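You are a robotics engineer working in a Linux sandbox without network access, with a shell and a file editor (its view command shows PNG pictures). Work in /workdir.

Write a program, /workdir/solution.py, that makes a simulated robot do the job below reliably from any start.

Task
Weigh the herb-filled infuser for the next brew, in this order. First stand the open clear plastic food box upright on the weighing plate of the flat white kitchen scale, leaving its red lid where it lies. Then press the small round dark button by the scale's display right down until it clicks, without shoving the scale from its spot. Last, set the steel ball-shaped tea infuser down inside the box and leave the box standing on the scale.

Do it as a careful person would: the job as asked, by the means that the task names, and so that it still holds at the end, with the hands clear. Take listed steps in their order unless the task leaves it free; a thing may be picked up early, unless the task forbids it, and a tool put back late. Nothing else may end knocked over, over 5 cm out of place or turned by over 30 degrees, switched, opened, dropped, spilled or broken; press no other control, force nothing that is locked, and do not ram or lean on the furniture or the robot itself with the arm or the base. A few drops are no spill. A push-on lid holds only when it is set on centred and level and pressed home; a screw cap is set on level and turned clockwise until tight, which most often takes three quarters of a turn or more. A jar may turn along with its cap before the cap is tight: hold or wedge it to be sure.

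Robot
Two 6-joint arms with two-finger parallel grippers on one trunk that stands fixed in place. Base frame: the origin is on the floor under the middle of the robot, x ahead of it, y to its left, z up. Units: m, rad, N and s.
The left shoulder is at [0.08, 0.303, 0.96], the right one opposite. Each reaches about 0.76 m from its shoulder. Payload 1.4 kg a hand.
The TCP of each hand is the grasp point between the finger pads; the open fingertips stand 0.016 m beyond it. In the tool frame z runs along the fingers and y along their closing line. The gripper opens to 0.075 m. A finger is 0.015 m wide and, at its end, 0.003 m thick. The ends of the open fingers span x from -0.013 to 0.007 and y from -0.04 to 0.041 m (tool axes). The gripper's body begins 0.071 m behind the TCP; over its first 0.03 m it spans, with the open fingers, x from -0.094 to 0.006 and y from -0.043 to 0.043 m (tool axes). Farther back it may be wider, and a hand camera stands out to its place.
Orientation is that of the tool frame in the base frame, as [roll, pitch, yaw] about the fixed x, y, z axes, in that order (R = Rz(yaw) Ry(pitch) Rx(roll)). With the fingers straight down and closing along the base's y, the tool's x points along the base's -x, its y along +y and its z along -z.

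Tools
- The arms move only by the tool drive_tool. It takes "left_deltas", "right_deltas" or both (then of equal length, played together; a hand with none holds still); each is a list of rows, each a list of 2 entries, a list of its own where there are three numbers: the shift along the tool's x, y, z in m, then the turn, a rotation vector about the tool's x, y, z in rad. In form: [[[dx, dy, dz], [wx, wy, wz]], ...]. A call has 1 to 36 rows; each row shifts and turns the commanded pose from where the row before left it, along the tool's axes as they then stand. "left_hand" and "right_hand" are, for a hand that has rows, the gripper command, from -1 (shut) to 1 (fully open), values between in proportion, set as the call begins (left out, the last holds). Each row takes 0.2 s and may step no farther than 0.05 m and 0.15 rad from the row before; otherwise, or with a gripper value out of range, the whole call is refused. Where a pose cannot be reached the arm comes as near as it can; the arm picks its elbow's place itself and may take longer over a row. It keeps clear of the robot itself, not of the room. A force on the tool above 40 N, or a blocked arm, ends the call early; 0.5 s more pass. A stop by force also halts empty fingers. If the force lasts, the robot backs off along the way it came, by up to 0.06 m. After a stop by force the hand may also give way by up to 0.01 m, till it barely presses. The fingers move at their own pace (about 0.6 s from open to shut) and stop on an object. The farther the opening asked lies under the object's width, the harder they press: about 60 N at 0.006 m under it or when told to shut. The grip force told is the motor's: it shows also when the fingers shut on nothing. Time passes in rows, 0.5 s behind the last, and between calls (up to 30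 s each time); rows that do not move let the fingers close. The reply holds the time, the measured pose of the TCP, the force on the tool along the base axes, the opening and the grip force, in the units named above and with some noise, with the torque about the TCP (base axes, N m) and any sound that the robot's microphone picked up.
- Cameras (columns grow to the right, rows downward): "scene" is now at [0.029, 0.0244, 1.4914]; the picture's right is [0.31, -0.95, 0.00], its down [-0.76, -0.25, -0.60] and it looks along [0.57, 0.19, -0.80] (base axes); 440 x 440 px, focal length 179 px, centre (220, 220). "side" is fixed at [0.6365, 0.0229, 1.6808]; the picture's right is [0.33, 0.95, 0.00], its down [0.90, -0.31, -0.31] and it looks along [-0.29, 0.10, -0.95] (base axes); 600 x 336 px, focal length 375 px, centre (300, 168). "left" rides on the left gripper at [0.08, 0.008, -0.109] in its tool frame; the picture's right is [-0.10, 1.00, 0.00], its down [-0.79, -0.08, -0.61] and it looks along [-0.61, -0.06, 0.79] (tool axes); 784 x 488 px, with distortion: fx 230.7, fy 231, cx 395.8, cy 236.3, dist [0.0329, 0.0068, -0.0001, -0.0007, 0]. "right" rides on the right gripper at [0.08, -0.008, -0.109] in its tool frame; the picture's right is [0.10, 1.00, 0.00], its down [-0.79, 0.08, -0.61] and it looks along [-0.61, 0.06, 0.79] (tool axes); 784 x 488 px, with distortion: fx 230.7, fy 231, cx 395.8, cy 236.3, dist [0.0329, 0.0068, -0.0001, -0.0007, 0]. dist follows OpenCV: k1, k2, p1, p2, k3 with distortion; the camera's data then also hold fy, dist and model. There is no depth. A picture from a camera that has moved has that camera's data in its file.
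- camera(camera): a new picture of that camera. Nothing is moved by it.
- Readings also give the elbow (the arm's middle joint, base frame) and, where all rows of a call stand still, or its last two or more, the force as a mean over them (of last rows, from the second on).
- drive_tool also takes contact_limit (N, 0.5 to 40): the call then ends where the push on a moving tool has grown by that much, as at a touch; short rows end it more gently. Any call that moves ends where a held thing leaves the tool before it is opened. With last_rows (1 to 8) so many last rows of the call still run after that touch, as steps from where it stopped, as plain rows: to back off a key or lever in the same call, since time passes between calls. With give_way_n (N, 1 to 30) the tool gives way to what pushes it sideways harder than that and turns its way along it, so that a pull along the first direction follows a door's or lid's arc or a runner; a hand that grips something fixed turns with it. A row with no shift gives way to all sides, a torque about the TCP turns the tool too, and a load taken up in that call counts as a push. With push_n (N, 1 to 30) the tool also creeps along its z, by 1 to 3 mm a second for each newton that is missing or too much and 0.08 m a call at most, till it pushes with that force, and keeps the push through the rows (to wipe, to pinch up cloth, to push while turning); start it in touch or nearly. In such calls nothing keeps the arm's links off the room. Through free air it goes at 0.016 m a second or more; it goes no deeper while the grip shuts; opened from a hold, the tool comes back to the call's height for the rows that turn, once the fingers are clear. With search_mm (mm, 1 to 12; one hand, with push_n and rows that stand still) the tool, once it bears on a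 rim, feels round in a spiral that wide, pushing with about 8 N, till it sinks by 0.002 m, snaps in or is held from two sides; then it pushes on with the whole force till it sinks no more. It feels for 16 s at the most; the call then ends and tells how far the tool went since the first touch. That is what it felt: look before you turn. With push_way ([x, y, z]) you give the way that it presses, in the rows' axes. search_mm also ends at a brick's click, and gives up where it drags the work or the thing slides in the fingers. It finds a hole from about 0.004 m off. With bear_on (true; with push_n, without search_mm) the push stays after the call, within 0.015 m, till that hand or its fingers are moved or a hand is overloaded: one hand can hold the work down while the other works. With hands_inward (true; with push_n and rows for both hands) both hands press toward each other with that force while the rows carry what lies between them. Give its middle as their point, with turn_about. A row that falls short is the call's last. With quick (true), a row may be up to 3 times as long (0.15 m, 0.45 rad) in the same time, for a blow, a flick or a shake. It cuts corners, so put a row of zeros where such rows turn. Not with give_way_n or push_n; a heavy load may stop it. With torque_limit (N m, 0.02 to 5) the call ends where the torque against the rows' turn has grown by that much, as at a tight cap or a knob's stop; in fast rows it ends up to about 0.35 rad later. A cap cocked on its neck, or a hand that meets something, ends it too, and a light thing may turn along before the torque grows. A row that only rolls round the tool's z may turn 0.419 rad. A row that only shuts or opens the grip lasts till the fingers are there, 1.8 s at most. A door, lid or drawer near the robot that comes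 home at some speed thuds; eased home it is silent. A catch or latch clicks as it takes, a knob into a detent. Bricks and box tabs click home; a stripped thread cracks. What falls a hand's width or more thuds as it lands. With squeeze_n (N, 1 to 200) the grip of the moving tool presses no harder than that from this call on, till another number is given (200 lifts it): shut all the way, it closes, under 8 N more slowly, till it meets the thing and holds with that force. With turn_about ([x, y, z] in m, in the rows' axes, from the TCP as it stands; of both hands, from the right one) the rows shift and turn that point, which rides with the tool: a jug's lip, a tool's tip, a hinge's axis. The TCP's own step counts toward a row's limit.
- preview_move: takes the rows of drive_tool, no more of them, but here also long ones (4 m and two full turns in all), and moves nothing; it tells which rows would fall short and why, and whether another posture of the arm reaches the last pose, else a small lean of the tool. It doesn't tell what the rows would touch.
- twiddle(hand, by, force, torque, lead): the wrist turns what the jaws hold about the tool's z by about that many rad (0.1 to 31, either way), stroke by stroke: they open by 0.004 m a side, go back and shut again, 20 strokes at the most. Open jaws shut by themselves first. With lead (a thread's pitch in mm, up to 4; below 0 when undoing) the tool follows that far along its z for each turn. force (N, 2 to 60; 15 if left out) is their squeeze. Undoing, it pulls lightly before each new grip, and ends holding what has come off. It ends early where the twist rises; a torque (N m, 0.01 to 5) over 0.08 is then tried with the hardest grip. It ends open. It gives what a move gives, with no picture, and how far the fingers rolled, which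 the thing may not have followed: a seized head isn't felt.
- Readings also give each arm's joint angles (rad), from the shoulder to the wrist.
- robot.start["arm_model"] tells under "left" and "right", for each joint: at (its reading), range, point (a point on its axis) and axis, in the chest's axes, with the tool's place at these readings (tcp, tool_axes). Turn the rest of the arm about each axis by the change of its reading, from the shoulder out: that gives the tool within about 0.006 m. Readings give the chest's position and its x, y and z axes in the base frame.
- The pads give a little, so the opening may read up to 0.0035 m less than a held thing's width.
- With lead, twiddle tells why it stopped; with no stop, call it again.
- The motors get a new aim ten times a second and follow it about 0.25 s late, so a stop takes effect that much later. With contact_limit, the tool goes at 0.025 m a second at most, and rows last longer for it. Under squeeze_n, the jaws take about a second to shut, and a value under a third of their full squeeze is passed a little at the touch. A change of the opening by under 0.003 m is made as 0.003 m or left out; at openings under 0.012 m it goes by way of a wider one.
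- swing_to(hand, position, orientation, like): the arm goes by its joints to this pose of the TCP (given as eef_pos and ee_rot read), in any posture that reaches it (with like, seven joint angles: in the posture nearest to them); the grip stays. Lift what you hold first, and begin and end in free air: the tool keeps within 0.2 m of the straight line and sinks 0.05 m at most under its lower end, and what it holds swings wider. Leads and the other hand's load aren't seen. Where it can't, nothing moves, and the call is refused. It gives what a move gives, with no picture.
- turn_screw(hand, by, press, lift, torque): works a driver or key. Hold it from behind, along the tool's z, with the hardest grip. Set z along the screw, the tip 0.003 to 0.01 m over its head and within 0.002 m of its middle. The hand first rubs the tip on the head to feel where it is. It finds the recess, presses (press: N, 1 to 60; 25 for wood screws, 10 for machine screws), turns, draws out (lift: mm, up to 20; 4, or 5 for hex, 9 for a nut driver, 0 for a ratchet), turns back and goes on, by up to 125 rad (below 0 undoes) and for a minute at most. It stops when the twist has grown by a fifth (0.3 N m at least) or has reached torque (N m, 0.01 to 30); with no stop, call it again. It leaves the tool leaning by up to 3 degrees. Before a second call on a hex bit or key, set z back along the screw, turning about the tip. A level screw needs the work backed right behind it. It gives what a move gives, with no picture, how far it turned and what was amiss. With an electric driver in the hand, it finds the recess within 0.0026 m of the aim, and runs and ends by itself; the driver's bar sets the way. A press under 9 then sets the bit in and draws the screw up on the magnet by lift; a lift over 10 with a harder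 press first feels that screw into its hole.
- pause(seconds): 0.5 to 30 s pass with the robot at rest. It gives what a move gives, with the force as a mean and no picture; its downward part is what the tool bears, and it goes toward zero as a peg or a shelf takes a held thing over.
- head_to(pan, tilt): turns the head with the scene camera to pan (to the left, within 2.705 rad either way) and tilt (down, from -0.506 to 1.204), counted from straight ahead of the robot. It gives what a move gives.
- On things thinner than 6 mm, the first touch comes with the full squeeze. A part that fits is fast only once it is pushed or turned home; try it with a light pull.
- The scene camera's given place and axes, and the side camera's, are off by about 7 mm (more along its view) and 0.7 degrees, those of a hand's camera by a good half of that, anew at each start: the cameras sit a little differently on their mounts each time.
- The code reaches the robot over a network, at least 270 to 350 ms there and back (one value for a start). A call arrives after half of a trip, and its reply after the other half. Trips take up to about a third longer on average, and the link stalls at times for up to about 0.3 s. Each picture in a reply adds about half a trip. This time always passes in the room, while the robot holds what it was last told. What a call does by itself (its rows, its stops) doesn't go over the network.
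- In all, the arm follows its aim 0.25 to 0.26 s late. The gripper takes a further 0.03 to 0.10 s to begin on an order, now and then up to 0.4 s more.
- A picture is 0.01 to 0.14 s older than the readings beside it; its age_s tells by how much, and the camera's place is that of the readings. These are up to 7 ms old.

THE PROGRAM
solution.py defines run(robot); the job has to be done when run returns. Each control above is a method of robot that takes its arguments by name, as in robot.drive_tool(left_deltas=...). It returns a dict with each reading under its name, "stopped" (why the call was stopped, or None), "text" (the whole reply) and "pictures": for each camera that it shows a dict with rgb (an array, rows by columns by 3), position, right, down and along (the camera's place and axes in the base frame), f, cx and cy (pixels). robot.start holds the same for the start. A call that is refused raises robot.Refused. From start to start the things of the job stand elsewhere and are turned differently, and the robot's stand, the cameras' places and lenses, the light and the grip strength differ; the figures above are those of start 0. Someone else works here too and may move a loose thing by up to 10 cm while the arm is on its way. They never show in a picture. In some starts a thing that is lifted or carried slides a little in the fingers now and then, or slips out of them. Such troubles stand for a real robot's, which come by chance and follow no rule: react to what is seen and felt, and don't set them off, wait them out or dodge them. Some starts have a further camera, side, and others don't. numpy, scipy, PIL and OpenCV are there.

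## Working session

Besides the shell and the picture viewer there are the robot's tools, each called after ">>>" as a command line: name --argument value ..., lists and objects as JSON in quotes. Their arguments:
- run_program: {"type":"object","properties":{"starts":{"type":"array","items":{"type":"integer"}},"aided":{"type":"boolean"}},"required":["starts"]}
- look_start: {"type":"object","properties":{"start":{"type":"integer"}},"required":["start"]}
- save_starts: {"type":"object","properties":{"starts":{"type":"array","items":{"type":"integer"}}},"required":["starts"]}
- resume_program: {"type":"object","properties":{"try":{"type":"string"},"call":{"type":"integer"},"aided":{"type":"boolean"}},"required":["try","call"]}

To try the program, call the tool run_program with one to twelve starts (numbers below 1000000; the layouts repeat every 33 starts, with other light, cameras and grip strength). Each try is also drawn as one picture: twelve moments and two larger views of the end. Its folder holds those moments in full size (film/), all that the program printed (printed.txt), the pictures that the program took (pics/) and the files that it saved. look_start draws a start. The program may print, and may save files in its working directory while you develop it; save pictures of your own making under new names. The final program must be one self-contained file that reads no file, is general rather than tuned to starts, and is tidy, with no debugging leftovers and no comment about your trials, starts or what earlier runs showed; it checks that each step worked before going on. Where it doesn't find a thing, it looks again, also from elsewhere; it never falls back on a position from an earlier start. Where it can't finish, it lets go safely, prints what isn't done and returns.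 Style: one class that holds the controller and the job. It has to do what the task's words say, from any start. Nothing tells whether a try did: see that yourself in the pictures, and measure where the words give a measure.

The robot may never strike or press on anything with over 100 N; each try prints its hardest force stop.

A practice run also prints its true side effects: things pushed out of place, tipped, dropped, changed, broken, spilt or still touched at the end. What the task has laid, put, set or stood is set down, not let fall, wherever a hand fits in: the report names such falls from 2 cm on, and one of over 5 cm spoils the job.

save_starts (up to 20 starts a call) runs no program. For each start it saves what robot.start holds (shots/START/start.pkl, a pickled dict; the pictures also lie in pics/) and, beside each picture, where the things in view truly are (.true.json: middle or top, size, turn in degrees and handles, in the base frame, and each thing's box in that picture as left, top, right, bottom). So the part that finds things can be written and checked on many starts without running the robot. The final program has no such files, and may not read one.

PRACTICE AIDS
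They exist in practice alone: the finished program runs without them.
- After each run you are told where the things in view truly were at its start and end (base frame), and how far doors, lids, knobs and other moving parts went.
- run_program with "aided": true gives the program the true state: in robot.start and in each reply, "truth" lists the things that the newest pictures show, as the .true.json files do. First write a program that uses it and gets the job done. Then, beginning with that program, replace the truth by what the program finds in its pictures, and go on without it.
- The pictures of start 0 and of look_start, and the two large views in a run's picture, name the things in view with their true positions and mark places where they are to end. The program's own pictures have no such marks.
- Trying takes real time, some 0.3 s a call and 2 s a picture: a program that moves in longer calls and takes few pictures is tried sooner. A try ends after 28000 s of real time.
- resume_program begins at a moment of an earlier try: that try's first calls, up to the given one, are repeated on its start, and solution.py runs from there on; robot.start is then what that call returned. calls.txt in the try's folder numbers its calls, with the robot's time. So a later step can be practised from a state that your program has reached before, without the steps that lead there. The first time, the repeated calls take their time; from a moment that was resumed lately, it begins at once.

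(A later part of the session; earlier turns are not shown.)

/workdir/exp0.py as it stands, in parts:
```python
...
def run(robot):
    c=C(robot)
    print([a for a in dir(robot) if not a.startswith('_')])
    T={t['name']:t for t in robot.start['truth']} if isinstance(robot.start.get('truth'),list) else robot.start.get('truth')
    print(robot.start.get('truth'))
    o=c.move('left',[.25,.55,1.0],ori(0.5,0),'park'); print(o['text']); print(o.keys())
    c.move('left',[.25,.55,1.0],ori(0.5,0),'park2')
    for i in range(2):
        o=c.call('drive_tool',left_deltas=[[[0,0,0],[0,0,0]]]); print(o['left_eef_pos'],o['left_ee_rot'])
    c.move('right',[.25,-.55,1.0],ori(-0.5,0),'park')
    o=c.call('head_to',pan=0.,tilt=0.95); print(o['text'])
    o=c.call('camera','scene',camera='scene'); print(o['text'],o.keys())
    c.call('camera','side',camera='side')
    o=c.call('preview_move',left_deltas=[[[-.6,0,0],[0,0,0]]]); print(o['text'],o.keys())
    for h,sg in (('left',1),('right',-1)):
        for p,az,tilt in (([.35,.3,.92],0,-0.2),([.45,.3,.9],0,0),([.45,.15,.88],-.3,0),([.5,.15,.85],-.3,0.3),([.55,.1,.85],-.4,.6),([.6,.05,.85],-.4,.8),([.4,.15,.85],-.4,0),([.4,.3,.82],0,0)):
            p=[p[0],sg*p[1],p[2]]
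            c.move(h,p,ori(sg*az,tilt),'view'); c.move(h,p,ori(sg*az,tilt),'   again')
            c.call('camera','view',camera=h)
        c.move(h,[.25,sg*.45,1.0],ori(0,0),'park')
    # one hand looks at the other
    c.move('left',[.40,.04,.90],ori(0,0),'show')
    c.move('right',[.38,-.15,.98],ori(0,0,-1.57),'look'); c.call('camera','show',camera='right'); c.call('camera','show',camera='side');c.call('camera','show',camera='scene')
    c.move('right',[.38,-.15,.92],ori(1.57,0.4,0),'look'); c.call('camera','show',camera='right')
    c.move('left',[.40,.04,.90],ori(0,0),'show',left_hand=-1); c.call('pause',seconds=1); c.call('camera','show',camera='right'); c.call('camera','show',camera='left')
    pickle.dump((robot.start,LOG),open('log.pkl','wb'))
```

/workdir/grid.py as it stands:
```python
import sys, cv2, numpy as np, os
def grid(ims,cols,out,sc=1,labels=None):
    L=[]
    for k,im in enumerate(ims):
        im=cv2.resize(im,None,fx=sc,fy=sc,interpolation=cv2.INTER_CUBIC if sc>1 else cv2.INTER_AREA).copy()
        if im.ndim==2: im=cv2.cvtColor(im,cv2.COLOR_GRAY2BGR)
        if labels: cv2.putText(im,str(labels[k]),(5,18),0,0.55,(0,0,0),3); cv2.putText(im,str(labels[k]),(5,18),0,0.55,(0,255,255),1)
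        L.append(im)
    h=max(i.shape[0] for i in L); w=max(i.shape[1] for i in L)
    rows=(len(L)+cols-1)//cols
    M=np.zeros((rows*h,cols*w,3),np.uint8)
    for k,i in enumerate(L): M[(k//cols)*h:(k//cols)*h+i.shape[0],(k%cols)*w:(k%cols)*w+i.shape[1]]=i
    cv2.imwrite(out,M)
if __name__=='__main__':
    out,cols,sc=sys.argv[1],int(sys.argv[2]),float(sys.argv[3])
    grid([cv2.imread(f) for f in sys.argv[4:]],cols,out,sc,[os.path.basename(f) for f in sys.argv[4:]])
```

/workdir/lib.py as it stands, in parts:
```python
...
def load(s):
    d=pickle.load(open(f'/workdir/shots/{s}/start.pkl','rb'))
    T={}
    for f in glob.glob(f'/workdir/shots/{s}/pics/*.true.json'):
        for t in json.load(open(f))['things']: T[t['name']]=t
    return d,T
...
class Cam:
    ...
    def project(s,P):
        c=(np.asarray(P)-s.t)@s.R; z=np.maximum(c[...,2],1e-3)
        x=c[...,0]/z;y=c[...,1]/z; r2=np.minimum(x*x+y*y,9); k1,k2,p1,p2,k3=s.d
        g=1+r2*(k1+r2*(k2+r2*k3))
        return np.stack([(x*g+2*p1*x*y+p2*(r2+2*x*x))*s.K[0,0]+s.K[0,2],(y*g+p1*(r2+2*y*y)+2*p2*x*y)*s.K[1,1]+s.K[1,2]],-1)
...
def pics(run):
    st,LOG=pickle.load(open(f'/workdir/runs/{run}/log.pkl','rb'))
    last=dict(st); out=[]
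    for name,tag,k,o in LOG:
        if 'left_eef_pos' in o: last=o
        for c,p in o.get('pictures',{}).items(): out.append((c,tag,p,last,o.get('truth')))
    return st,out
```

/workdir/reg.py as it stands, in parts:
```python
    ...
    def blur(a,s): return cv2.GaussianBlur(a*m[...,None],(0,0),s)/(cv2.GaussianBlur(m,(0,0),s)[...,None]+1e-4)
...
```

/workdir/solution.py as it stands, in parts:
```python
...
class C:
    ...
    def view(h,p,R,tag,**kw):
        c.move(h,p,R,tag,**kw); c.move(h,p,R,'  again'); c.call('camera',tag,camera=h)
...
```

View /workdir/v/a.png

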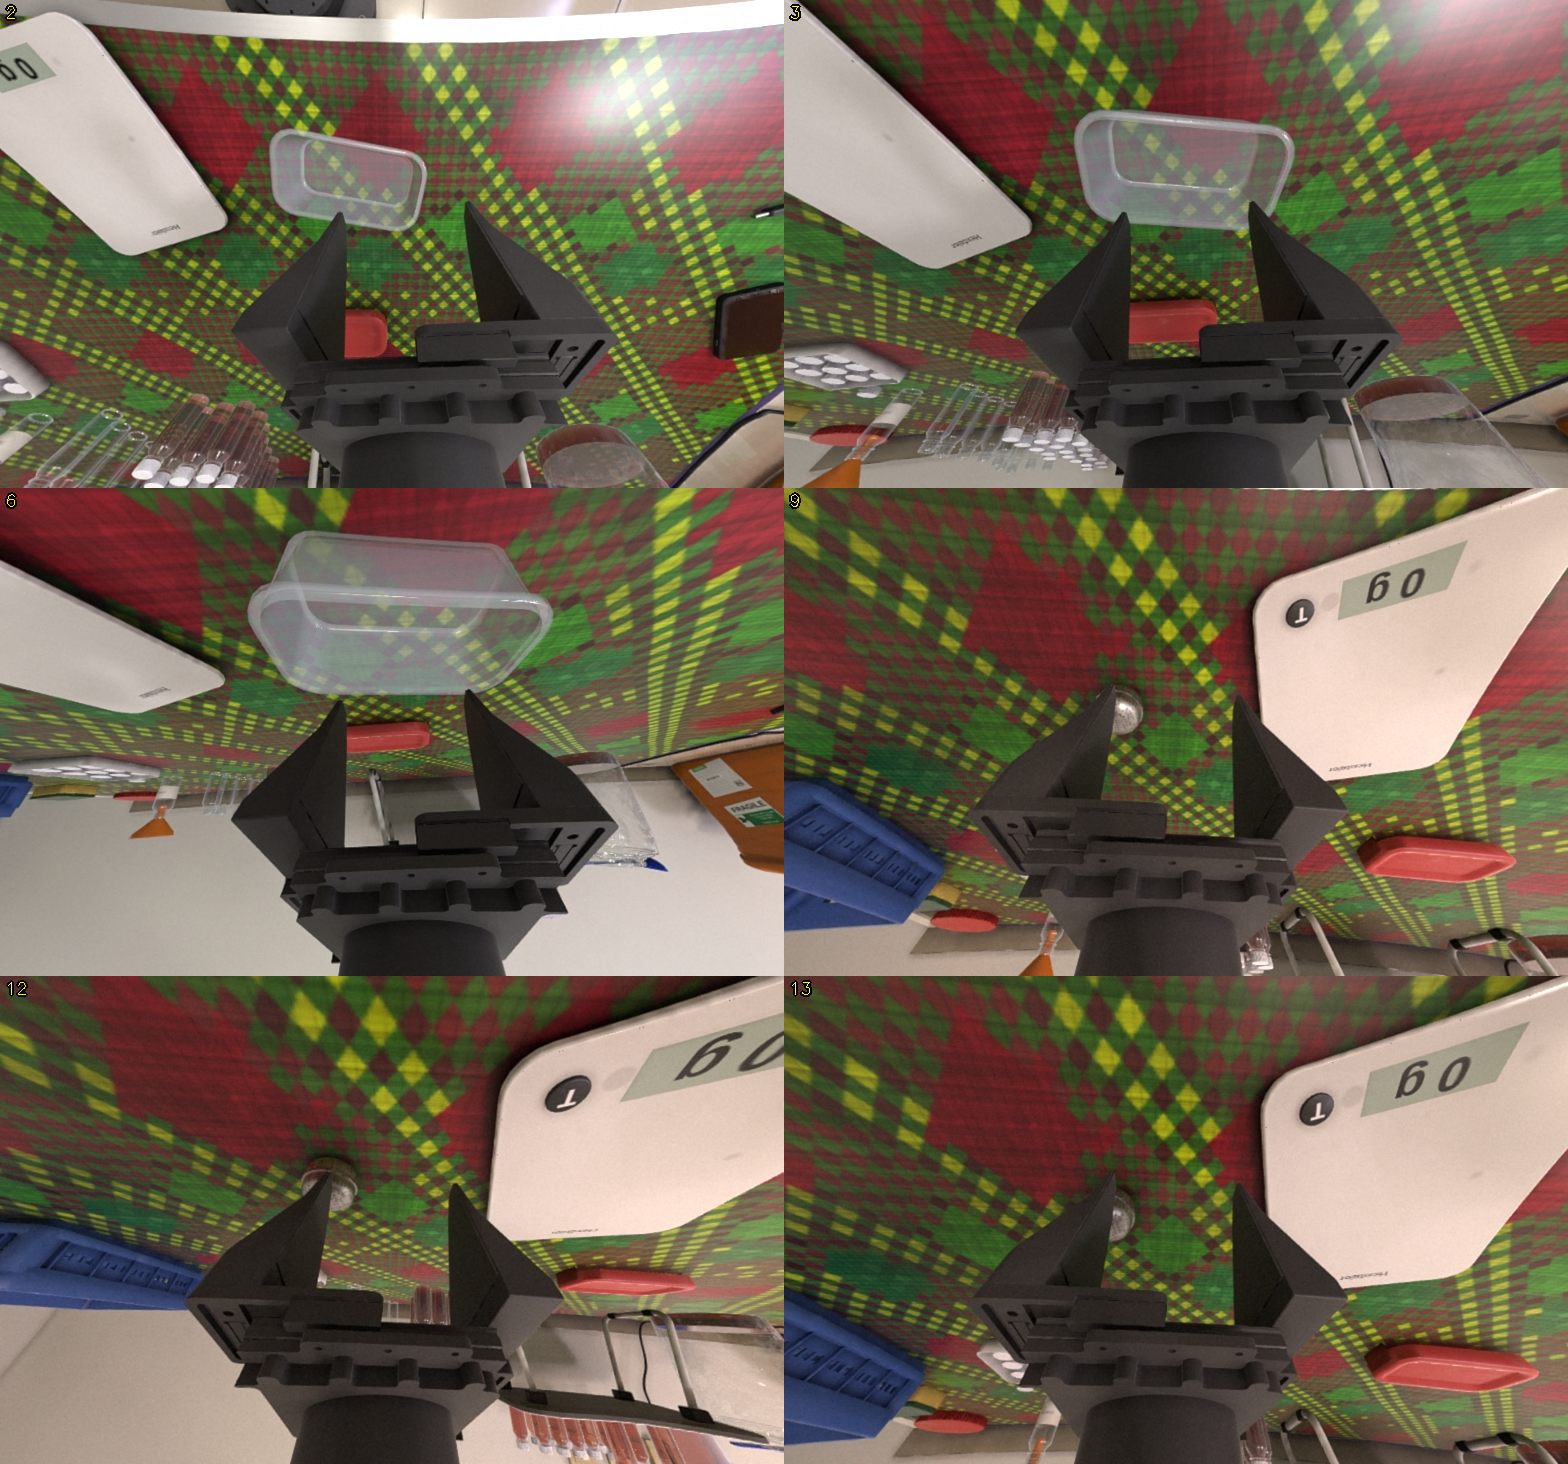

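View /workdir/v/b.png

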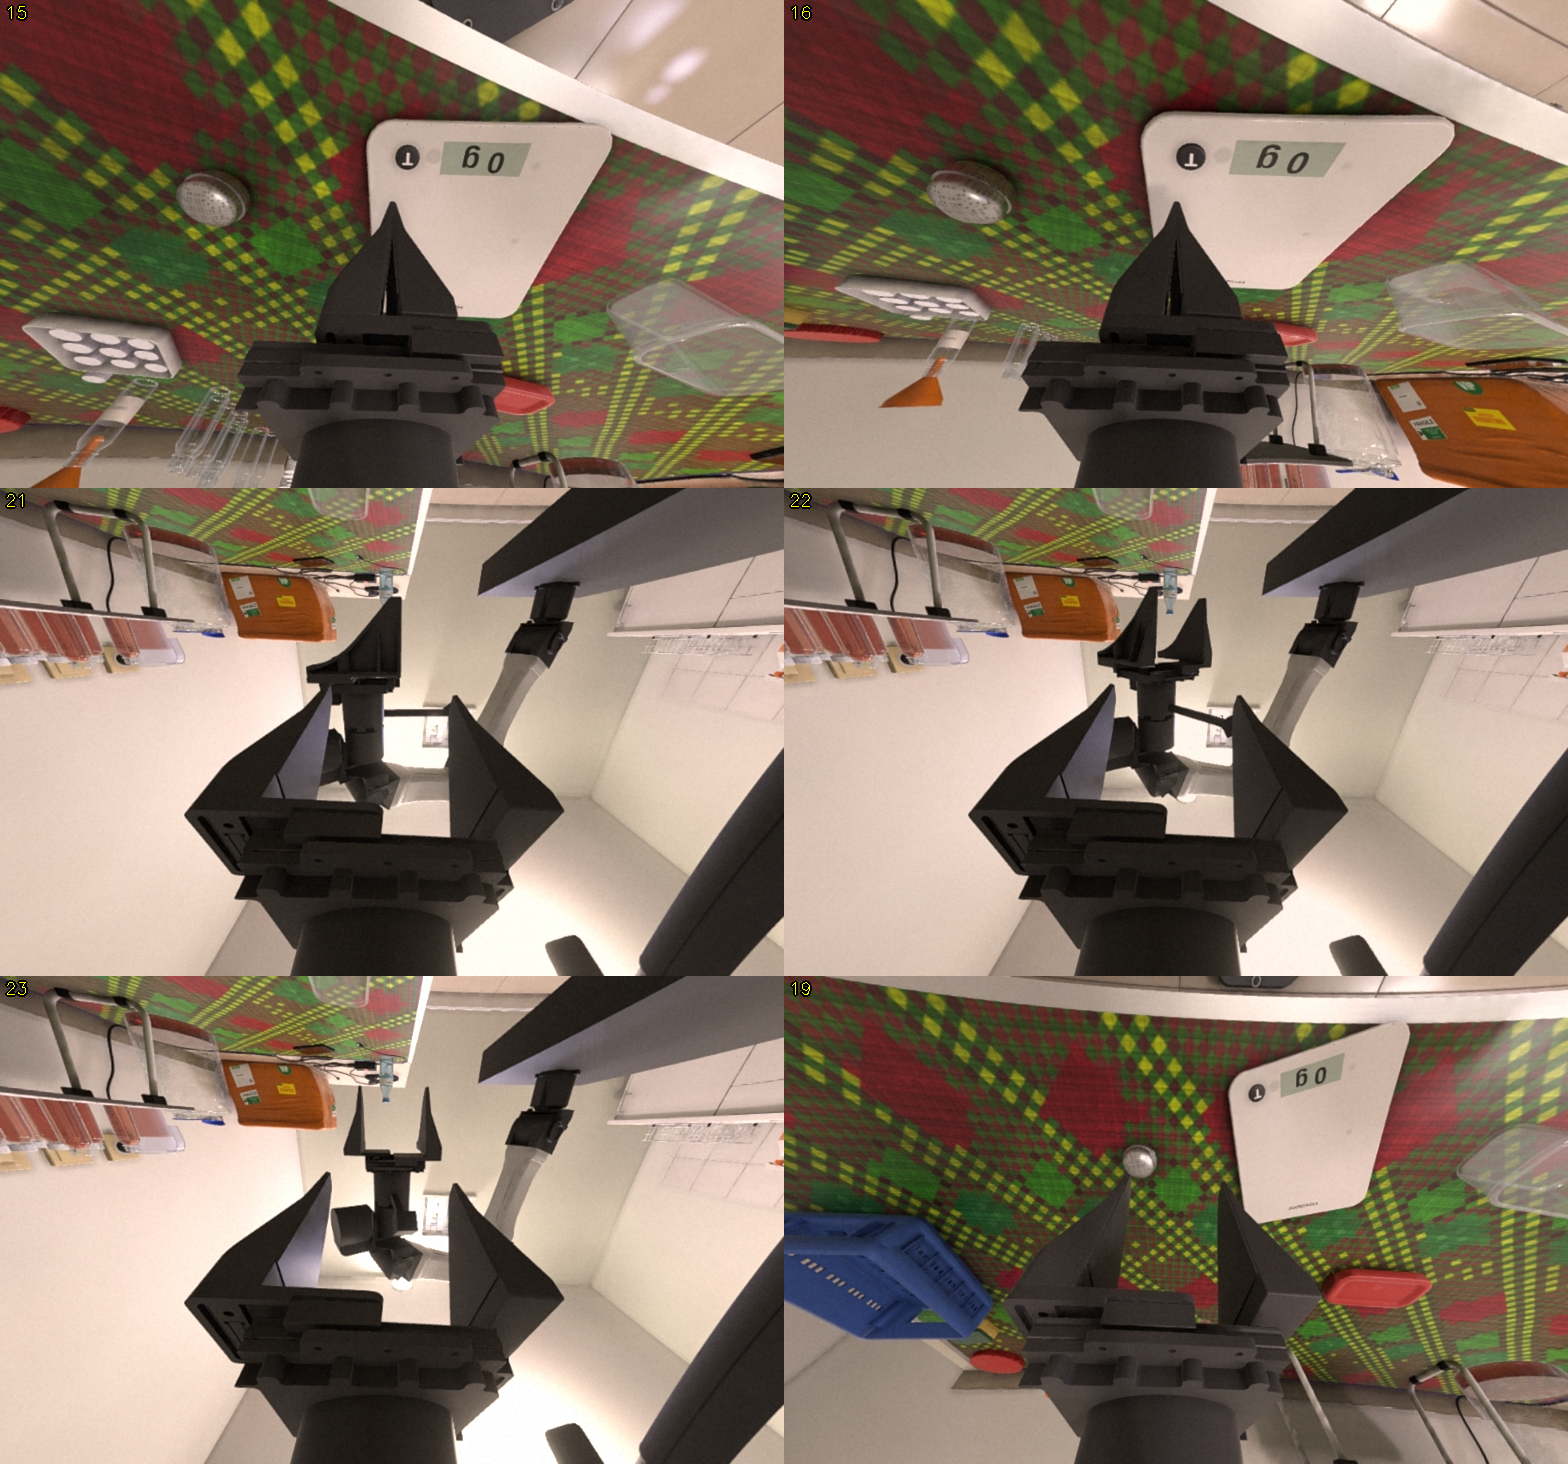

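```bash
cd /workdir; python3 - <<'E'
from lib import *
st,P=pics('003_start17')
ims=[]
for k in (21,22,23):
    p=P[k][2]; l=P[k][3]
    cam=Cam(p)
    tcp=np.array(l['left_eef_pos']); R=Rot.from_euler('xyz',l['left_ee_rot']).as_matrix()
    g=(255*(p['rgb']/255.)**0.55).astype(np.uint8)
    # resample on the tool's own plane
    res=0.0005
    a=np.arange(-0.13,0.13,res); z=np.arange(-0.26,0.04,res)
    A,Zz=np.meshgrid(a,z)
    if k==21: Pt=np.stack([A,np.full_like(A,0.0375)*np.sign((cam.t-tcp)@R[:,1]),Zz],-1)
    elif k==23: Pt=np.stack([np.zeros_like(A),A,Zz],-1)
    else: continue
    uv=cam.project(tcp+Pt@R.T).astype(np.float32)
    im=cv2.remap(g,uv[...,0],uv[...,1],cv2.INTER_CUBIC)[...,::-1].copy()
    for v in np.arange(-0.12,0.13,0.02): 
        x=int((v+0.13)/res); cv2.line(im,(x,0),(x,599),(0,200,0) if abs(v)>1e-6 else (0,0,255),1); cv2.putText(im,'%d'%round(v*1000),(x+1,595),0,0.35,(255,0,0),1)
    for v in np.arange(-0.24,0.04,0.02): 
        y=int((v+0.26)/res); cv2.line(im,(0,y),(519,y),(0,200,0) if abs(v)>1e-6 else (0,0,255),1); cv2.putText(im,'%d'%round(v*1000),(1,y-1),0,0.35,(255,0,0),1)
    ims.append(im); print(k,R.T@(cam.t-tcp))
grid(ims,2,'v/a.png',1.4)
E
```

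```text
21 [-0.0114 -0.3093 -0.0148]
23 [ 0.3077 -0.0258 -0.0225]
```

View /workdir/v/a.png

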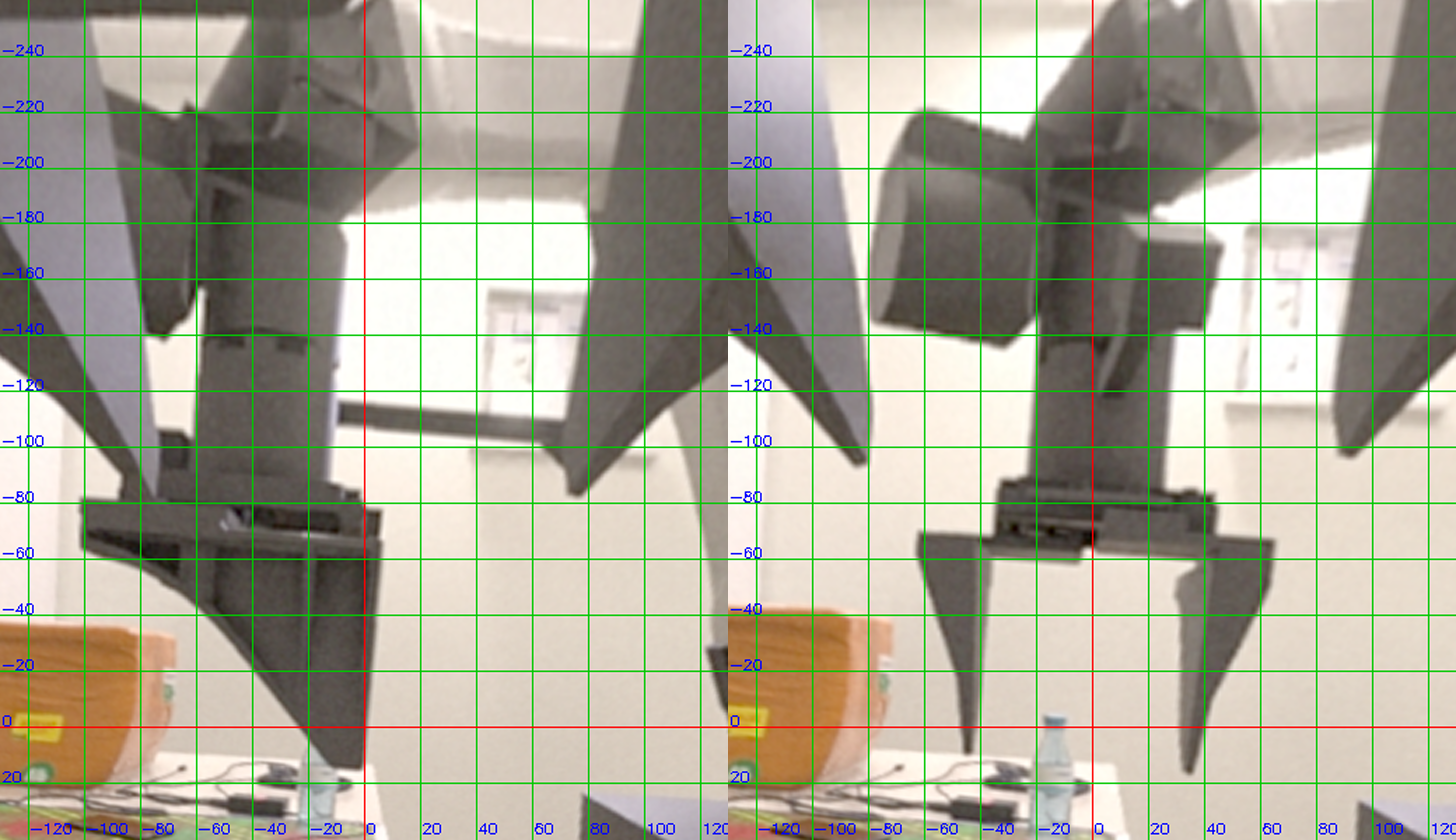

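```bash
cd /workdir; python3 - <<'E'
from lib import *
st,P=pics('003_start17')
st0,P0=pics('002_start0')
ims=[]
def crop(p,x0,y0,w,h,sc,ch=None):
    g=p['rgb'][y0:y0+h,x0:x0+w]
    if ch=='min': g=np.clip(g.min(2)*1.5,0,255).astype(np.uint8); g=np.dstack([g]*3)
    return cv2.resize(g[...,::-1],None,fx=sc,fy=sc,interpolation=cv2.INTER_CUBIC)
ims=[crop(P[6][2],230,20,340,200,2),crop(P[6][2],230,20,340,200,2,'min'),crop(P[3][2],230,70,340,200,2,'min'),crop(P0[3][2],330,0,340,200,2,'min'),
 np.hstack([crop(P[16][2],130,145,113,100,3),crop(P0[7][2],165,35,113,100,3)]),np.hstack([crop(P[16][2],130,145,113,100,3,'min'),crop(P0[7][2],165,35,113,100,3,'min')]),
 crop(P0[0][2],100,150,170,100,4),crop(P0[0][2],100,150,170,100,4,'min')]
grid(ims,2,'v/a.png',1)
E
```

```text
(no output)
```

View /workdir/v/a.png

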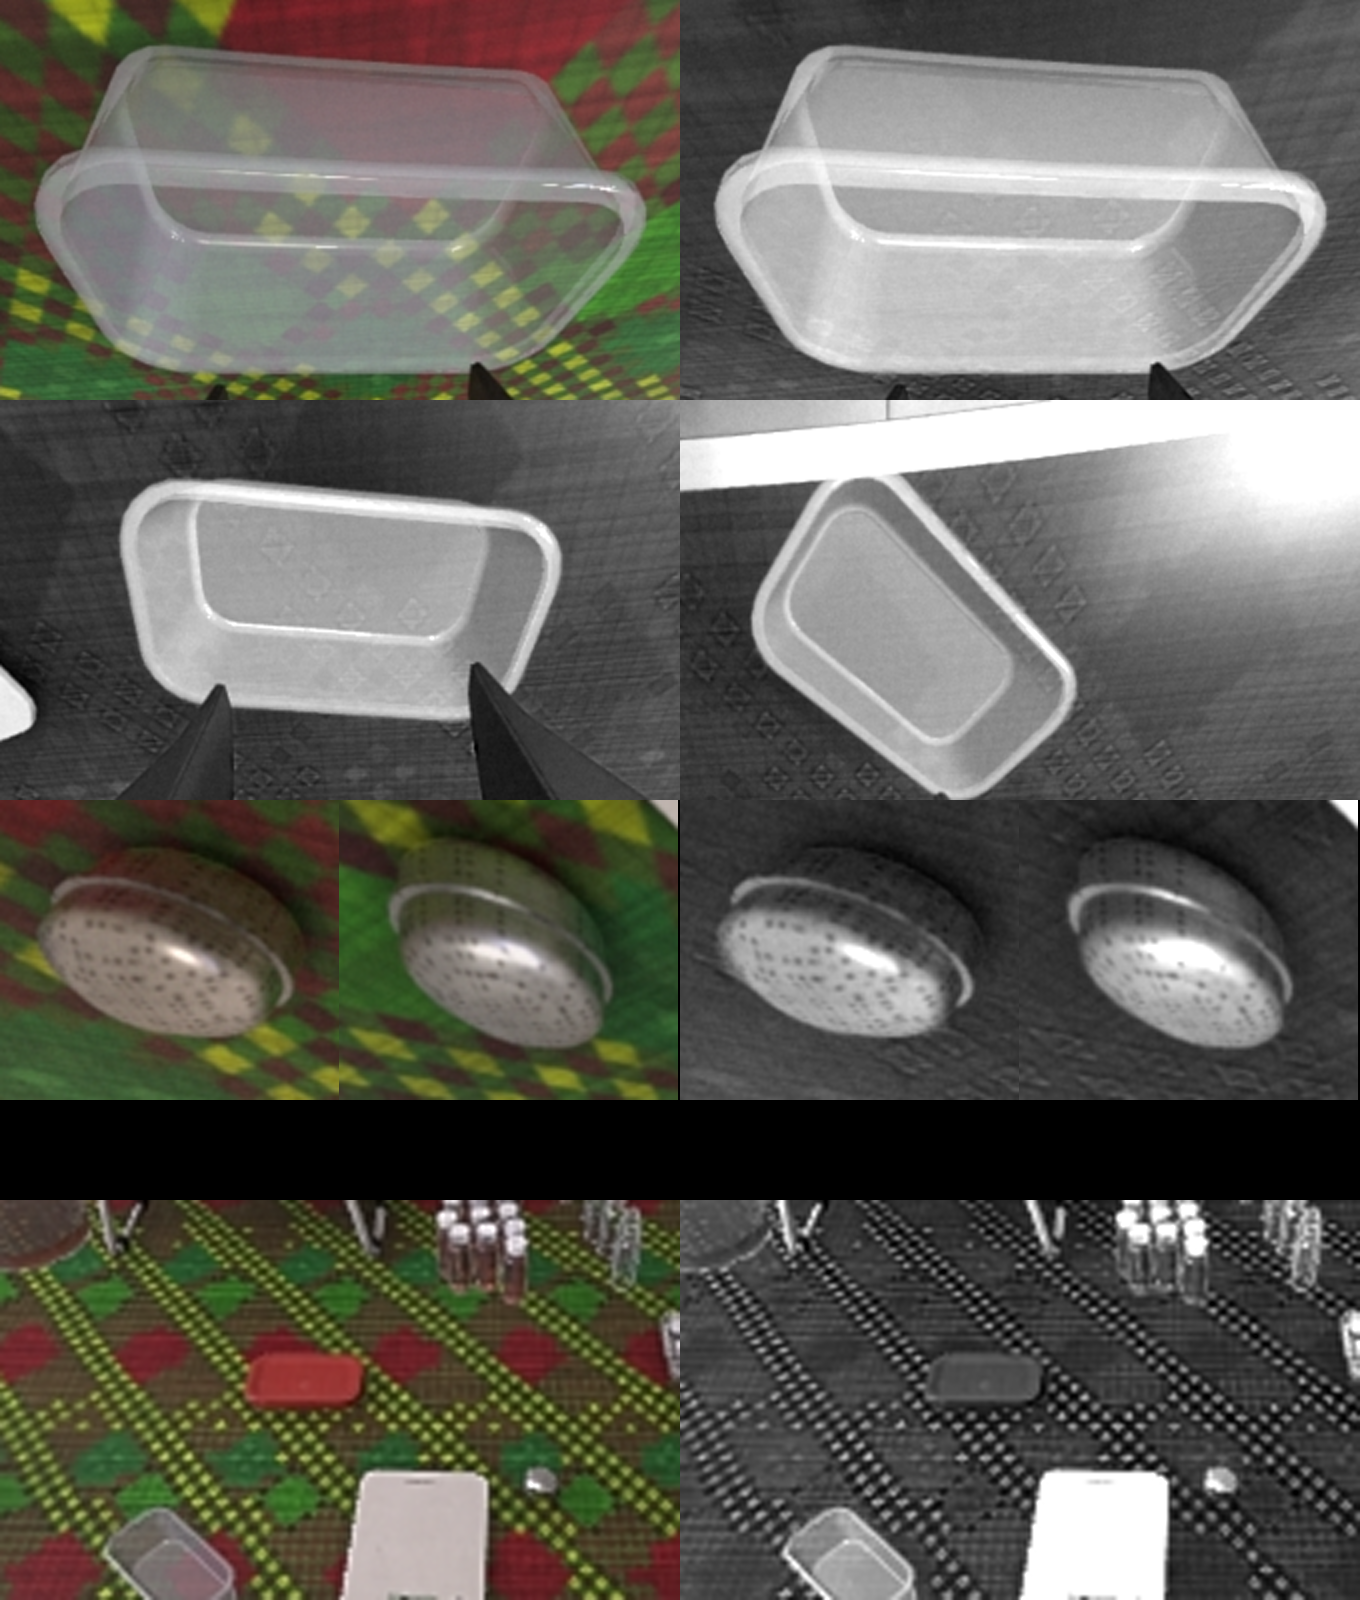

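```bash
mkdir -p /workdir/src; cd /workdir/src; cat > p0_head.py <<'E'
"""Weigh a tea infuser: box onto the scale, tare, infuser into the box.

The head camera's picture of the patterned cloth serves as a map.  Every
picture of a hand camera is matched against that map, which tells where the
hand truly is, and the things are found by fitting their outlines.  Lengths
are in m, angles in rad; a pose is a pair (position, 3 x 3 axes) and a spot is
(x, y, heading) on the counter.
"""
from types import SimpleNamespace

import cv2
import numpy as np
from scipy.optimize import least_squares
from scipy.spatial.transform import Rotation

UP = np.array([0.0, 0.0, 1.0])

# The counter, and the part of it that is mapped (far and near x, left and right y).
COUNTER = 0.702
MAP = (1.05, 0.21, 0.72, -0.72)

# The things.  An outline is (half length, half width, corner radius).
SCALE_OUTLINE = (0.11, 0.085, 0.018)
SCALE_TOP = COUNTER + 0.018
PLATE = np.array([0.018, 0.0])
PLATE_HALF = np.array([0.070, 0.073])
BUTTON = np.array([-0.086, -0.055])
BUTTON_RADIUS = 0.009
BUTTON_TOP = SCALE_TOP + 0.003
BOX_RIM = (0.081, 0.045, 0.024)
BOX_MOUTH = (0.076, 0.040, 0.019)
BOX_FOOT = (0.068, 0.033, 0.015)
BOX_HEIGHT = 0.061
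BALL_RADIUS = 0.0225
BALL_HEIGHT = 0.037

# The arm: links, and the limits of shoulder, elbow bend and the three wrist joints.
SIDE = {'left': 1.0, 'right': -1.0}
BASE = np.array([0.06, 0.30, 0.96])
SHOULDER, UPPER_ARM, FOREARM, WRIST = 0.02, 0.264, 0.2523, 0.074
WRIST_TO_TCP = np.array([0.0438, 0.0, 0.1663])
PITCH_ZERO = 0.24
LOW = np.array([-1.53, -1.0, -1.53, -1.53, -2.05])
HIGH = np.array([2.05, 2.80, 1.53, 1.53, 2.05])

# The hand.  A finger's sections are (z, x of its slanted back, thickness).
FULL_OPENING = 0.075
FINGER_EDGE = 0.006
FINGER = np.array([[0.016, -0.006, 0.003], [0.0, -0.018, 0.006], [-0.02, -0.033, 0.012],
                   [-0.043, -0.050, 0.020], [-0.055, -0.070, 0.024], [-0.066, -0.095, 0.026]])
PALM = np.array([[-0.095, -0.043, -0.090], [0.006, 0.043, -0.062]])
NECK = np.array([[-0.075, -0.030, -0.140], [-0.014, 0.030, -0.090]])
CAMERA_BODY = np.array([[0.062, -0.026, -0.135], [0.105, 0.026, -0.095]])
E
cat > p1_geo.py <<'E'


# ---------------------------------------------------------------- geometry

def turn(axis, angle):
    """Rotation matrices about 'x', 'y' or 'z' for an array of angles."""
    angle = np.asarray(angle, float)
    i, j = {'x': (1, 2), 'y': (2, 0), 'z': (0, 1)}[axis]
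    matrix = np.zeros(angle.shape + (3, 3)) + np.eye(3)
    matrix[..., i, i] = matrix[..., j, j] = np.cos(angle)
    matrix[..., j, i] = np.sin(angle)
    matrix[..., i, j] = -np.sin(angle)
    return matrix


def spin(vector):
    return Rotation.from_rotvec(vector).as_matrix()


def spin_of(matrix):
    return Rotation.from_matrix(matrix).as_rotvec()


def wrap(angle, period=2 * np.pi):
    return (angle + period / 2) % period - period / 2


def pointing(heading, tilt, roll=0.0):
    """Tool axes with the fingers down, leant by tilt so that they point toward heading."""
    return turn('z', heading) @ turn('y', np.pi - np.asarray(tilt)) @ turn('z', roll)


def stand(points, spot, height):
    """Points of a thing that stands at a spot, in the base frame."""
    return points @ turn('z', spot[2]).T + [spot[0], spot[1], height]


def ring(outline, height, steps=6):
    """Points round a rounded rectangle."""
    length, width, radius = outline
    angle = np.concatenate([np.linspace(k, k + 1, steps) for k in range(4)]) * np.pi / 2
    x = np.repeat([1, -1, -1, 1], steps) * (length - radius) + radius * np.cos(angle)
    y = np.repeat([1, 1, -1, -1], steps) * (width - radius) + radius * np.sin(angle)
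    return np.stack([x, y, np.full_like(x, height)], -1)


def beyond(outline, x, y):
    """Signed distance of points from a rounded rectangle, positive outside."""
    length, width, radius = outline
    a, b = np.abs(x) - length + radius, np.abs(y) - width + radius
    return np.hypot(np.maximum(a, 0), np.maximum(b, 0)) + np.minimum(np.maximum(a, b), 0) - radius


def block(bounds, steps=2):
    """A lattice of points that fills a block."""
    return np.stack(np.meshgrid(*np.linspace(*bounds, steps).T), -1).reshape(-1, 3)


def finger_points(opening, side, sections=FINGER):
    """The four corners of each section of a finger, in tool axes."""
    return np.array([[x, side * (opening / 2 + y), z] for z, back, thickness in sections
                     for x in (FINGER_EDGE, back) for y in (0.0, thickness)])


def joints_for(hand, position, axes):
    """Joint angles for TCP poses, and how much of the arm's length is left over."""
    wrist = position - axes @ WRIST_TO_TCP - BASE * [1, SIDE[hand], 1]
    yaw = np.arctan2(wrist[..., 1], wrist[..., 0])
    local = turn('z', -yaw) @ axes
    link = np.arctan2(local[..., 0, 2], local[..., 2, 2]) % (2 * np.pi)
    out = np.hypot(wrist[..., 0], wrist[..., 1]) - SHOULDER - WRIST * np.sin(link)
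    up = wrist[..., 2] - WRIST * np.cos(link)
    span = np.hypot(out, up)
    bend = np.arccos(np.clip((span ** 2 - UPPER_ARM ** 2 - FOREARM ** 2) / (2 * UPPER_ARM * FOREARM), -1, 1))
    shoulder = np.arctan2(out, up) - np.arctan2(FOREARM * np.sin(bend), UPPER_ARM + FOREARM * np.cos(bend))
    joints = np.stack([yaw, shoulder, bend, link - shoulder - bend - PITCH_ZERO,
                       -np.arcsin(np.clip(local[..., 1, 2], -1, 1)),
                       np.arctan2(local[..., 1, 0], local[..., 1, 1])], -1)
    return joints, UPPER_ARM + FOREARM - span


def pose_for(hand, joints):
    """The TCP's pose at these joint angles."""
    yaw, shoulder, bend, pitch, swing, roll = joints
    angles = np.cumsum([shoulder, bend, pitch + PITCH_ZERO])
    links = np.array([UPPER_ARM, FOREARM, WRIST])
    wrist = turn('z', yaw) @ [SHOULDER + links @ np.sin(angles), 0, links @ np.cos(angles)]
    axes = turn('z', yaw) @ turn('y', angles[2]) @ turn('x', swing) @ turn('z', roll)
    return BASE * [1, SIDE[hand], 1] + wrist + axes @ WRIST_TO_TCP, axes


def reach_margin(hand, position, axes):
    """How far poses lie within the arm's range; 0.1 rad at a joint counts as 0.01 m."""
    joints, spare = joints_for(hand, position, axes)
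    play = np.minimum(joints[..., 1:] - LOW, HIGH - joints[..., 1:]).min(-1)
    return np.minimum(spare, 0.1 * play)
E
cat > p2_vis.py <<'E'


# ---------------------------------------------------------------- pictures

def view_of(picture):
    """A picture with its camera.  The cloth's colours all lack one channel, so the
    weakest channel (pale) shows white, steel and clear plastic against it."""
    rgb = picture['rgb'].astype(np.float32)
    axes = np.array([picture['right'], picture['down'], picture['along']], float).T
    return SimpleNamespace(
        rgb=rgb, pale=rgb.min(2), free=np.ones(rgb.shape[:2], np.float32),
        position=np.array(picture['position'], float), axes=spin(spin_of(axes)),
        focal=np.array([picture['f'], picture.get('fy', picture['f'])], float),
        centre=np.array([picture['cx'], picture['cy']], float),
        lens=np.array(picture.get('dist', np.zeros(5)), float))


def project(view, points):
    """Pixels of points in the base frame."""
    local = (points - view.position) @ view.axes
    depth = np.maximum(local[..., 2], 1e-3)
    x, y = local[..., 0] / depth, local[..., 1] / depth
    k1, k2, p1, p2, k3 = view.lens
    r2 = np.minimum(x * x + y * y, 9.0)
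    gain = 1 + r2 * (k1 + r2 * (k2 + r2 * k3))
    return np.stack([x * gain + 2 * p1 * x * y + p2 * (r2 + 2 * x * x),
                     y * gain + 2 * p2 * x * y + p1 * (r2 + 2 * y * y)], -1) * view.focal + view.centre


def sample(image, pixels):
    pixels = np.clip(pixels, -1e4, 1e4).astype(np.float32)
    return cv2.remap(image, pixels[..., 0], pixels[..., 1], cv2.INTER_LINEAR)


def hide(view, points, border):
    """Marks what a convex body covers, and a border of pixels round it, as not seen."""
    if ((points - view.position) @ view.axes[:, 2]).min() > 0.01:
        hull = cv2.convexHull(np.clip(project(view, points), -4000, 4000).round().astype(np.int32))
        cv2.fillConvexPoly(view.free, hull, 0.0)
        cv2.polylines(view.free, [hull], True, 0.0, 2 * border + 1)


def map_points(cell, height, area=MAP):
    """The middles of a grid's cells on a level plane: far side up, left side left."""
    x = area[0] - cell * (np.arange(round((area[0] - area[1]) / cell)) + 0.5)
    y = area[2] - cell * (np.arange(round((area[2] - area[3]) / cell)) + 0.5)
    return np.stack(np.meshgrid(x, y, [height], indexing='ij'), -1)[:, :, 0]


def from_above(view, image, cell, height, area=MAP):
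    """An image as it would look from straight above, if all lay at that height."""
    fine = sample(image, project(view, map_points(cell / 2, height, area)))
    return cv2.resize(fine, None, fx=0.5, fy=0.5, interpolation=cv2.INTER_AREA)


def pixel_size(view, points):
    """The length on a level plane that one pixel covers at these points."""
    ray = points - view.position
    return (ray ** 2).sum(-1) / np.maximum(-ray[..., 2], 1e-3) / view.focal[0]


def cloth_pattern(view, cell):
    """The cloth's colour pattern from above, and the mask of where it is seen."""
    red, green, blue = np.moveaxis(view.rgb, 2, 0)
    hues = np.dstack([red - green, (red + green) / 2 - blue])
    vivid = cv2.GaussianBlur(np.linalg.norm(hues, axis=2) / (view.rgb.mean(2) + 20), (0, 0), 1.5) > 0.17
    top = from_above(view, np.dstack([hues, vivid * view.free]), cell, COUNTER)
    sharp = pixel_size(view, map_points(cell, COUNTER)) < max(0.009, 2 * cell)
    mask = ((top[..., 2] > 0.99) & sharp).astype(np.float32)

    def smooth(sigma):
        return (cv2.GaussianBlur(top[..., :2] * mask[..., None], (0, 0), sigma)
                / (cv2.GaussianBlur(mask, (0, 0), sigma)[..., None] + 1e-4))

    return (smooth(0.9) - smooth(8)) * mask[..., None], mask


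def match_patches(seen, known, cell, half, search):
    """Rows of (x, y) where a patch of cloth is seen and (x, y) where the map has it."""
    filled = [cv2.blur(mask, (2 * half + 1,) * 2) for _, mask in (seen, known)]
    edge, step = half + search, round(0.03 / cell)
    pairs = []
    for i in range(edge, filled[0].shape[0] - edge, step):
        for j in range(edge, filled[0].shape[1] - edge, step):
            if filled[0][i, j] < 0.65 or filled[1][i, j] < 0.5:
                continue
            score = cv2.matchTemplate(known[0][i - edge:i + edge + 1, j - edge:j + edge + 1],
                                      seen[0][i - half:i + half + 1, j - half:j + half + 1], cv2.TM_CCORR_NORMED)
            p, q = np.unravel_index(score.argmax(), score.shape)
            if score[p, q] < 0.5 or not (0 < p < 2 * search and 0 < q < 2 * search):
                continue
            w = score[p - 1:p + 2, q - 1:q + 2]
            mixed = (w[2, 2] + w[0, 0] - w[0, 2] - w[2, 0]) / 4
            curve = np.array([[w[2, 1] + w[0, 1] - 2 * w[1, 1], mixed], [mixed, w[1, 2] + w[1, 0] - 2 * w[1, 1]]])
            if np.linalg.det(curve) > 1e-9:
                peak = -np.linalg.solve(curve, [(w[2, 1] - w[0, 1]) / 2, (w[1, 2] - w[1, 0]) / 2])
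                if np.abs(peak).max() < 1:
                    pairs.append([i, j, i + p - search + peak[0], j + q - search + peak[1]])
    return np.array([MAP[0], MAP[2]] * 2) - cell * (np.reshape(pairs, (-1, 4)) + 0.5)


def outline_samples(view, points):
    """Even samples round the silhouette of a convex body: the weights that mix each
    from the body's points, its pixel, and the outward normal there."""
    local = (points - view.position) @ view.axes
    if local[:, 2].min() < 0.01:
        return np.zeros((0, len(points))), np.zeros((0, 2)), np.zeros((0, 2))
    flat = local[:, :2] / local[:, 2:] * view.focal
    hull = cv2.convexHull(flat.astype(np.float32), clockwise=False, returnPoints=False).ravel()
    hull = np.append(hull, hull[0])
    along = np.append(0, np.cumsum(np.linalg.norm(np.diff(flat[hull], axis=0), axis=1)))
    count = int(np.clip(along[-1] / 2, 24, 240))
    index = np.interp((np.arange(count) + 0.5) * along[-1] / count, along, np.arange(len(hull)))
    part = (index % 1)[:, None]
    unit = np.eye(len(points))
    mix = unit[hull[index.astype(int)]] * (1 - part) + unit[hull[index.astype(int) + 1]] * part
    pixels = project(view, mix @ points)
    tangent = np.roll(pixels, -1, 0) - np.roll(pixels, 1, 0)
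    normals = tangent[:, ::-1] * [1, -1] / (np.linalg.norm(tangent, axis=1, keepdims=True) + 1e-9)
    return mix, pixels, normals


def find_edges(view, image, pixels, normals, reach):
    """Along each normal, the offset and height of the best outward step down in the
    image, and whether that place is seen at all."""
    offsets = np.arange(-np.ceil(reach) - 3, np.ceil(reach) + 3.1, 0.5)
    line = pixels[:, None] + offsets[:, None] * normals[:, None]
    level = cv2.GaussianBlur(sample(image, line), (7, 1), 1.2)
    free = sample(view.free, line) > 0.99
    step = (level[:, :-6] - level[:, 6:]) * (free[:, :-6] & free[:, 6:])
    offsets = offsets[3:-3]
    peak = (step[:, 1:-1] >= step[:, :-2]) & (step[:, 1:-1] >= step[:, 2:])
    merit = peak * np.sqrt(np.maximum(step[:, 1:-1], 0)) * np.exp(-0.5 * (offsets[1:-1] / reach) ** 2)
    best, rows = merit.argmax(1) + 1, np.arange(len(pixels))
    a, b, c = step[rows, best - 1], step[rows, best], step[rows, best + 1]
    fraction = np.clip((c - a) / np.maximum(2 * b - a - c, 1e-6) / 2, -0.5, 0.5)
    middle = free.shape[1] // 2
    return offsets[best] + 0.5 * fraction, b * (merit.max(1) > 0), free[:, middle - 4:middle + 5].all(1)


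def fit_outline(view, image, shape, start, spread, reaches, least_step, wanted=None):
    """Fits the parameters of shape, a convex body that is brighter than what lies round
    it.  The result tells what share of its outline is in sight (seen) and what share of
    that lies on an edge (match)."""
    start, spread = np.array(start, float), np.array(spread, float)
    fit = SimpleNamespace(value=start, seen=0.0, match=0.0)
    for reach in reaches:
        points = shape(fit.value)
        mix, pixels, normals = outline_samples(view, points)
        if wanted is not None:
            keep = wanted(mix)
            mix, pixels, normals = mix[keep], pixels[keep], normals[keep]
        if len(mix) == 0:
            return SimpleNamespace(value=start, seen=0.0, match=0.0)
        offset, step, seen = find_edges(view, image, pixels, normals, reach)
        good = seen & (step > least_step)
        if good.sum() < 6:
            return SimpleNamespace(value=start, seen=seen.mean(), match=0.0)
        goal = (pixels + offset[:, None] * normals)[good]
        mix, normals, tolerance = mix[good], normals[good], max(0.7, reach / 3)

        def misses(value):
            return ((project(view, mix @ shape(value)) - goal) * normals).sum(1)

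        def costs(value):
            miss = misses(value) / tolerance
            return np.append(np.sign(miss) * np.sqrt(np.log1p(miss ** 2)), (value - start) / spread)

        fit.value = least_squares(costs, fit.value, x_scale=spread, max_nfev=25).x
        fit.seen = seen.mean()
        fit.match = (np.abs(misses(fit.value)) < 1.5).sum() / seen.sum()
    return fit
E
cd /workdir; cat src/p0_head.py src/p1_geo.py src/p2_vis.py > core.py; cat > t_fing.py <<'E'
from core import *
import lib
from lib import load,pics,grid
def toolview(p,l,h):
    v=view_of(p); tcp=np.array(l[h+'_eef_pos']); R=Rotation.from_euler('xyz',l[h+'_ee_rot']).as_matrix()
    v.position=(v.position-tcp)@R; v.axes=R.T@v.axes
    return v
if __name__=='__main__':
    d,T=load(0)
    for h in ('left','right'):
        P=np.array(d[h+'_eef_pos']); R=Rotation.from_euler('xyz',d[h+'_ee_rot']).as_matrix()
        q,sp=joints_for(h,P,R); print(q,d[h+'_joint angles'],pose_for(h,q)[0]-P)
    ims=[]
    for s in range(6):
        d,T=load(s)
        for h in ('left','right'):
            v=toolview(d['pictures'][h],d,h); print(v.position,v.axes[:,2])
            im=cv2.resize((255*(v.rgb[185:265,310:490,::-1]/255)**.6).astype(np.uint8),None,fx=3,fy=3,interpolation=cv2.INTER_CUBIC)
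            for sd in (1,-1):
                mix,px,n=outline_samples(v,finger_points(0.075,sd,FINGER[:3]))
                for u in px: cv2.circle(im,tuple(np.round((u-[310,185]+.5)*3-.5).astype(int)),1,(255,255,0),-1)
            ims.append(im)
    grid(ims,3,'v/a.png')
E
python3 t_fing.py
```

```text
[ 0.1318  0.1805  1.4908  1.2276 -0.0043  0.1424] [-0.133, 0.182, 0.0, 1.731, 1.227, 1.576, -0.143] [0. 0. 0.]
[ 0.8701  0.4911  1.0702  1.3335 -0.0084  0.8666] [0.869, 0.492, 0.0, 1.307, 1.335, 1.562, 0.867] [ 0. -0. -0.]
[ 0.0799  0.0073 -0.1088] [-0.6102 -0.0591  0.7901]
[ 0.0805 -0.007  -0.1097] [-0.61    0.0598  0.7901]
[ 0.08    0.009  -0.1087] [-0.6072 -0.06    0.7923]
[ 0.0801 -0.0086 -0.1093] [-0.6076  0.0587  0.7921]
[ 0.0802  0.009  -0.1088] [-0.6105 -0.0602  0.7898]
[ 0.0797 -0.0089 -0.1095] [-0.6099  0.0589  0.7903]
[ 0.0789  0.0078 -0.1084] [-0.6078 -0.0608  0.7918]
[ 0.0807 -0.0077 -0.1096] [-0.6071  0.0587  0.7925]
[ 0.0806  0.0072 -0.1088] [-0.61   -0.0582  0.7903]
[ 0.0798 -0.0072 -0.1093] [-0.6095  0.059   0.7906]
[ 0.079   0.0071 -0.1089] [-0.6082 -0.0604  0.7915]
[ 0.0811 -0.007  -0.1095] [-0.6084  0.058   0.7915]
```

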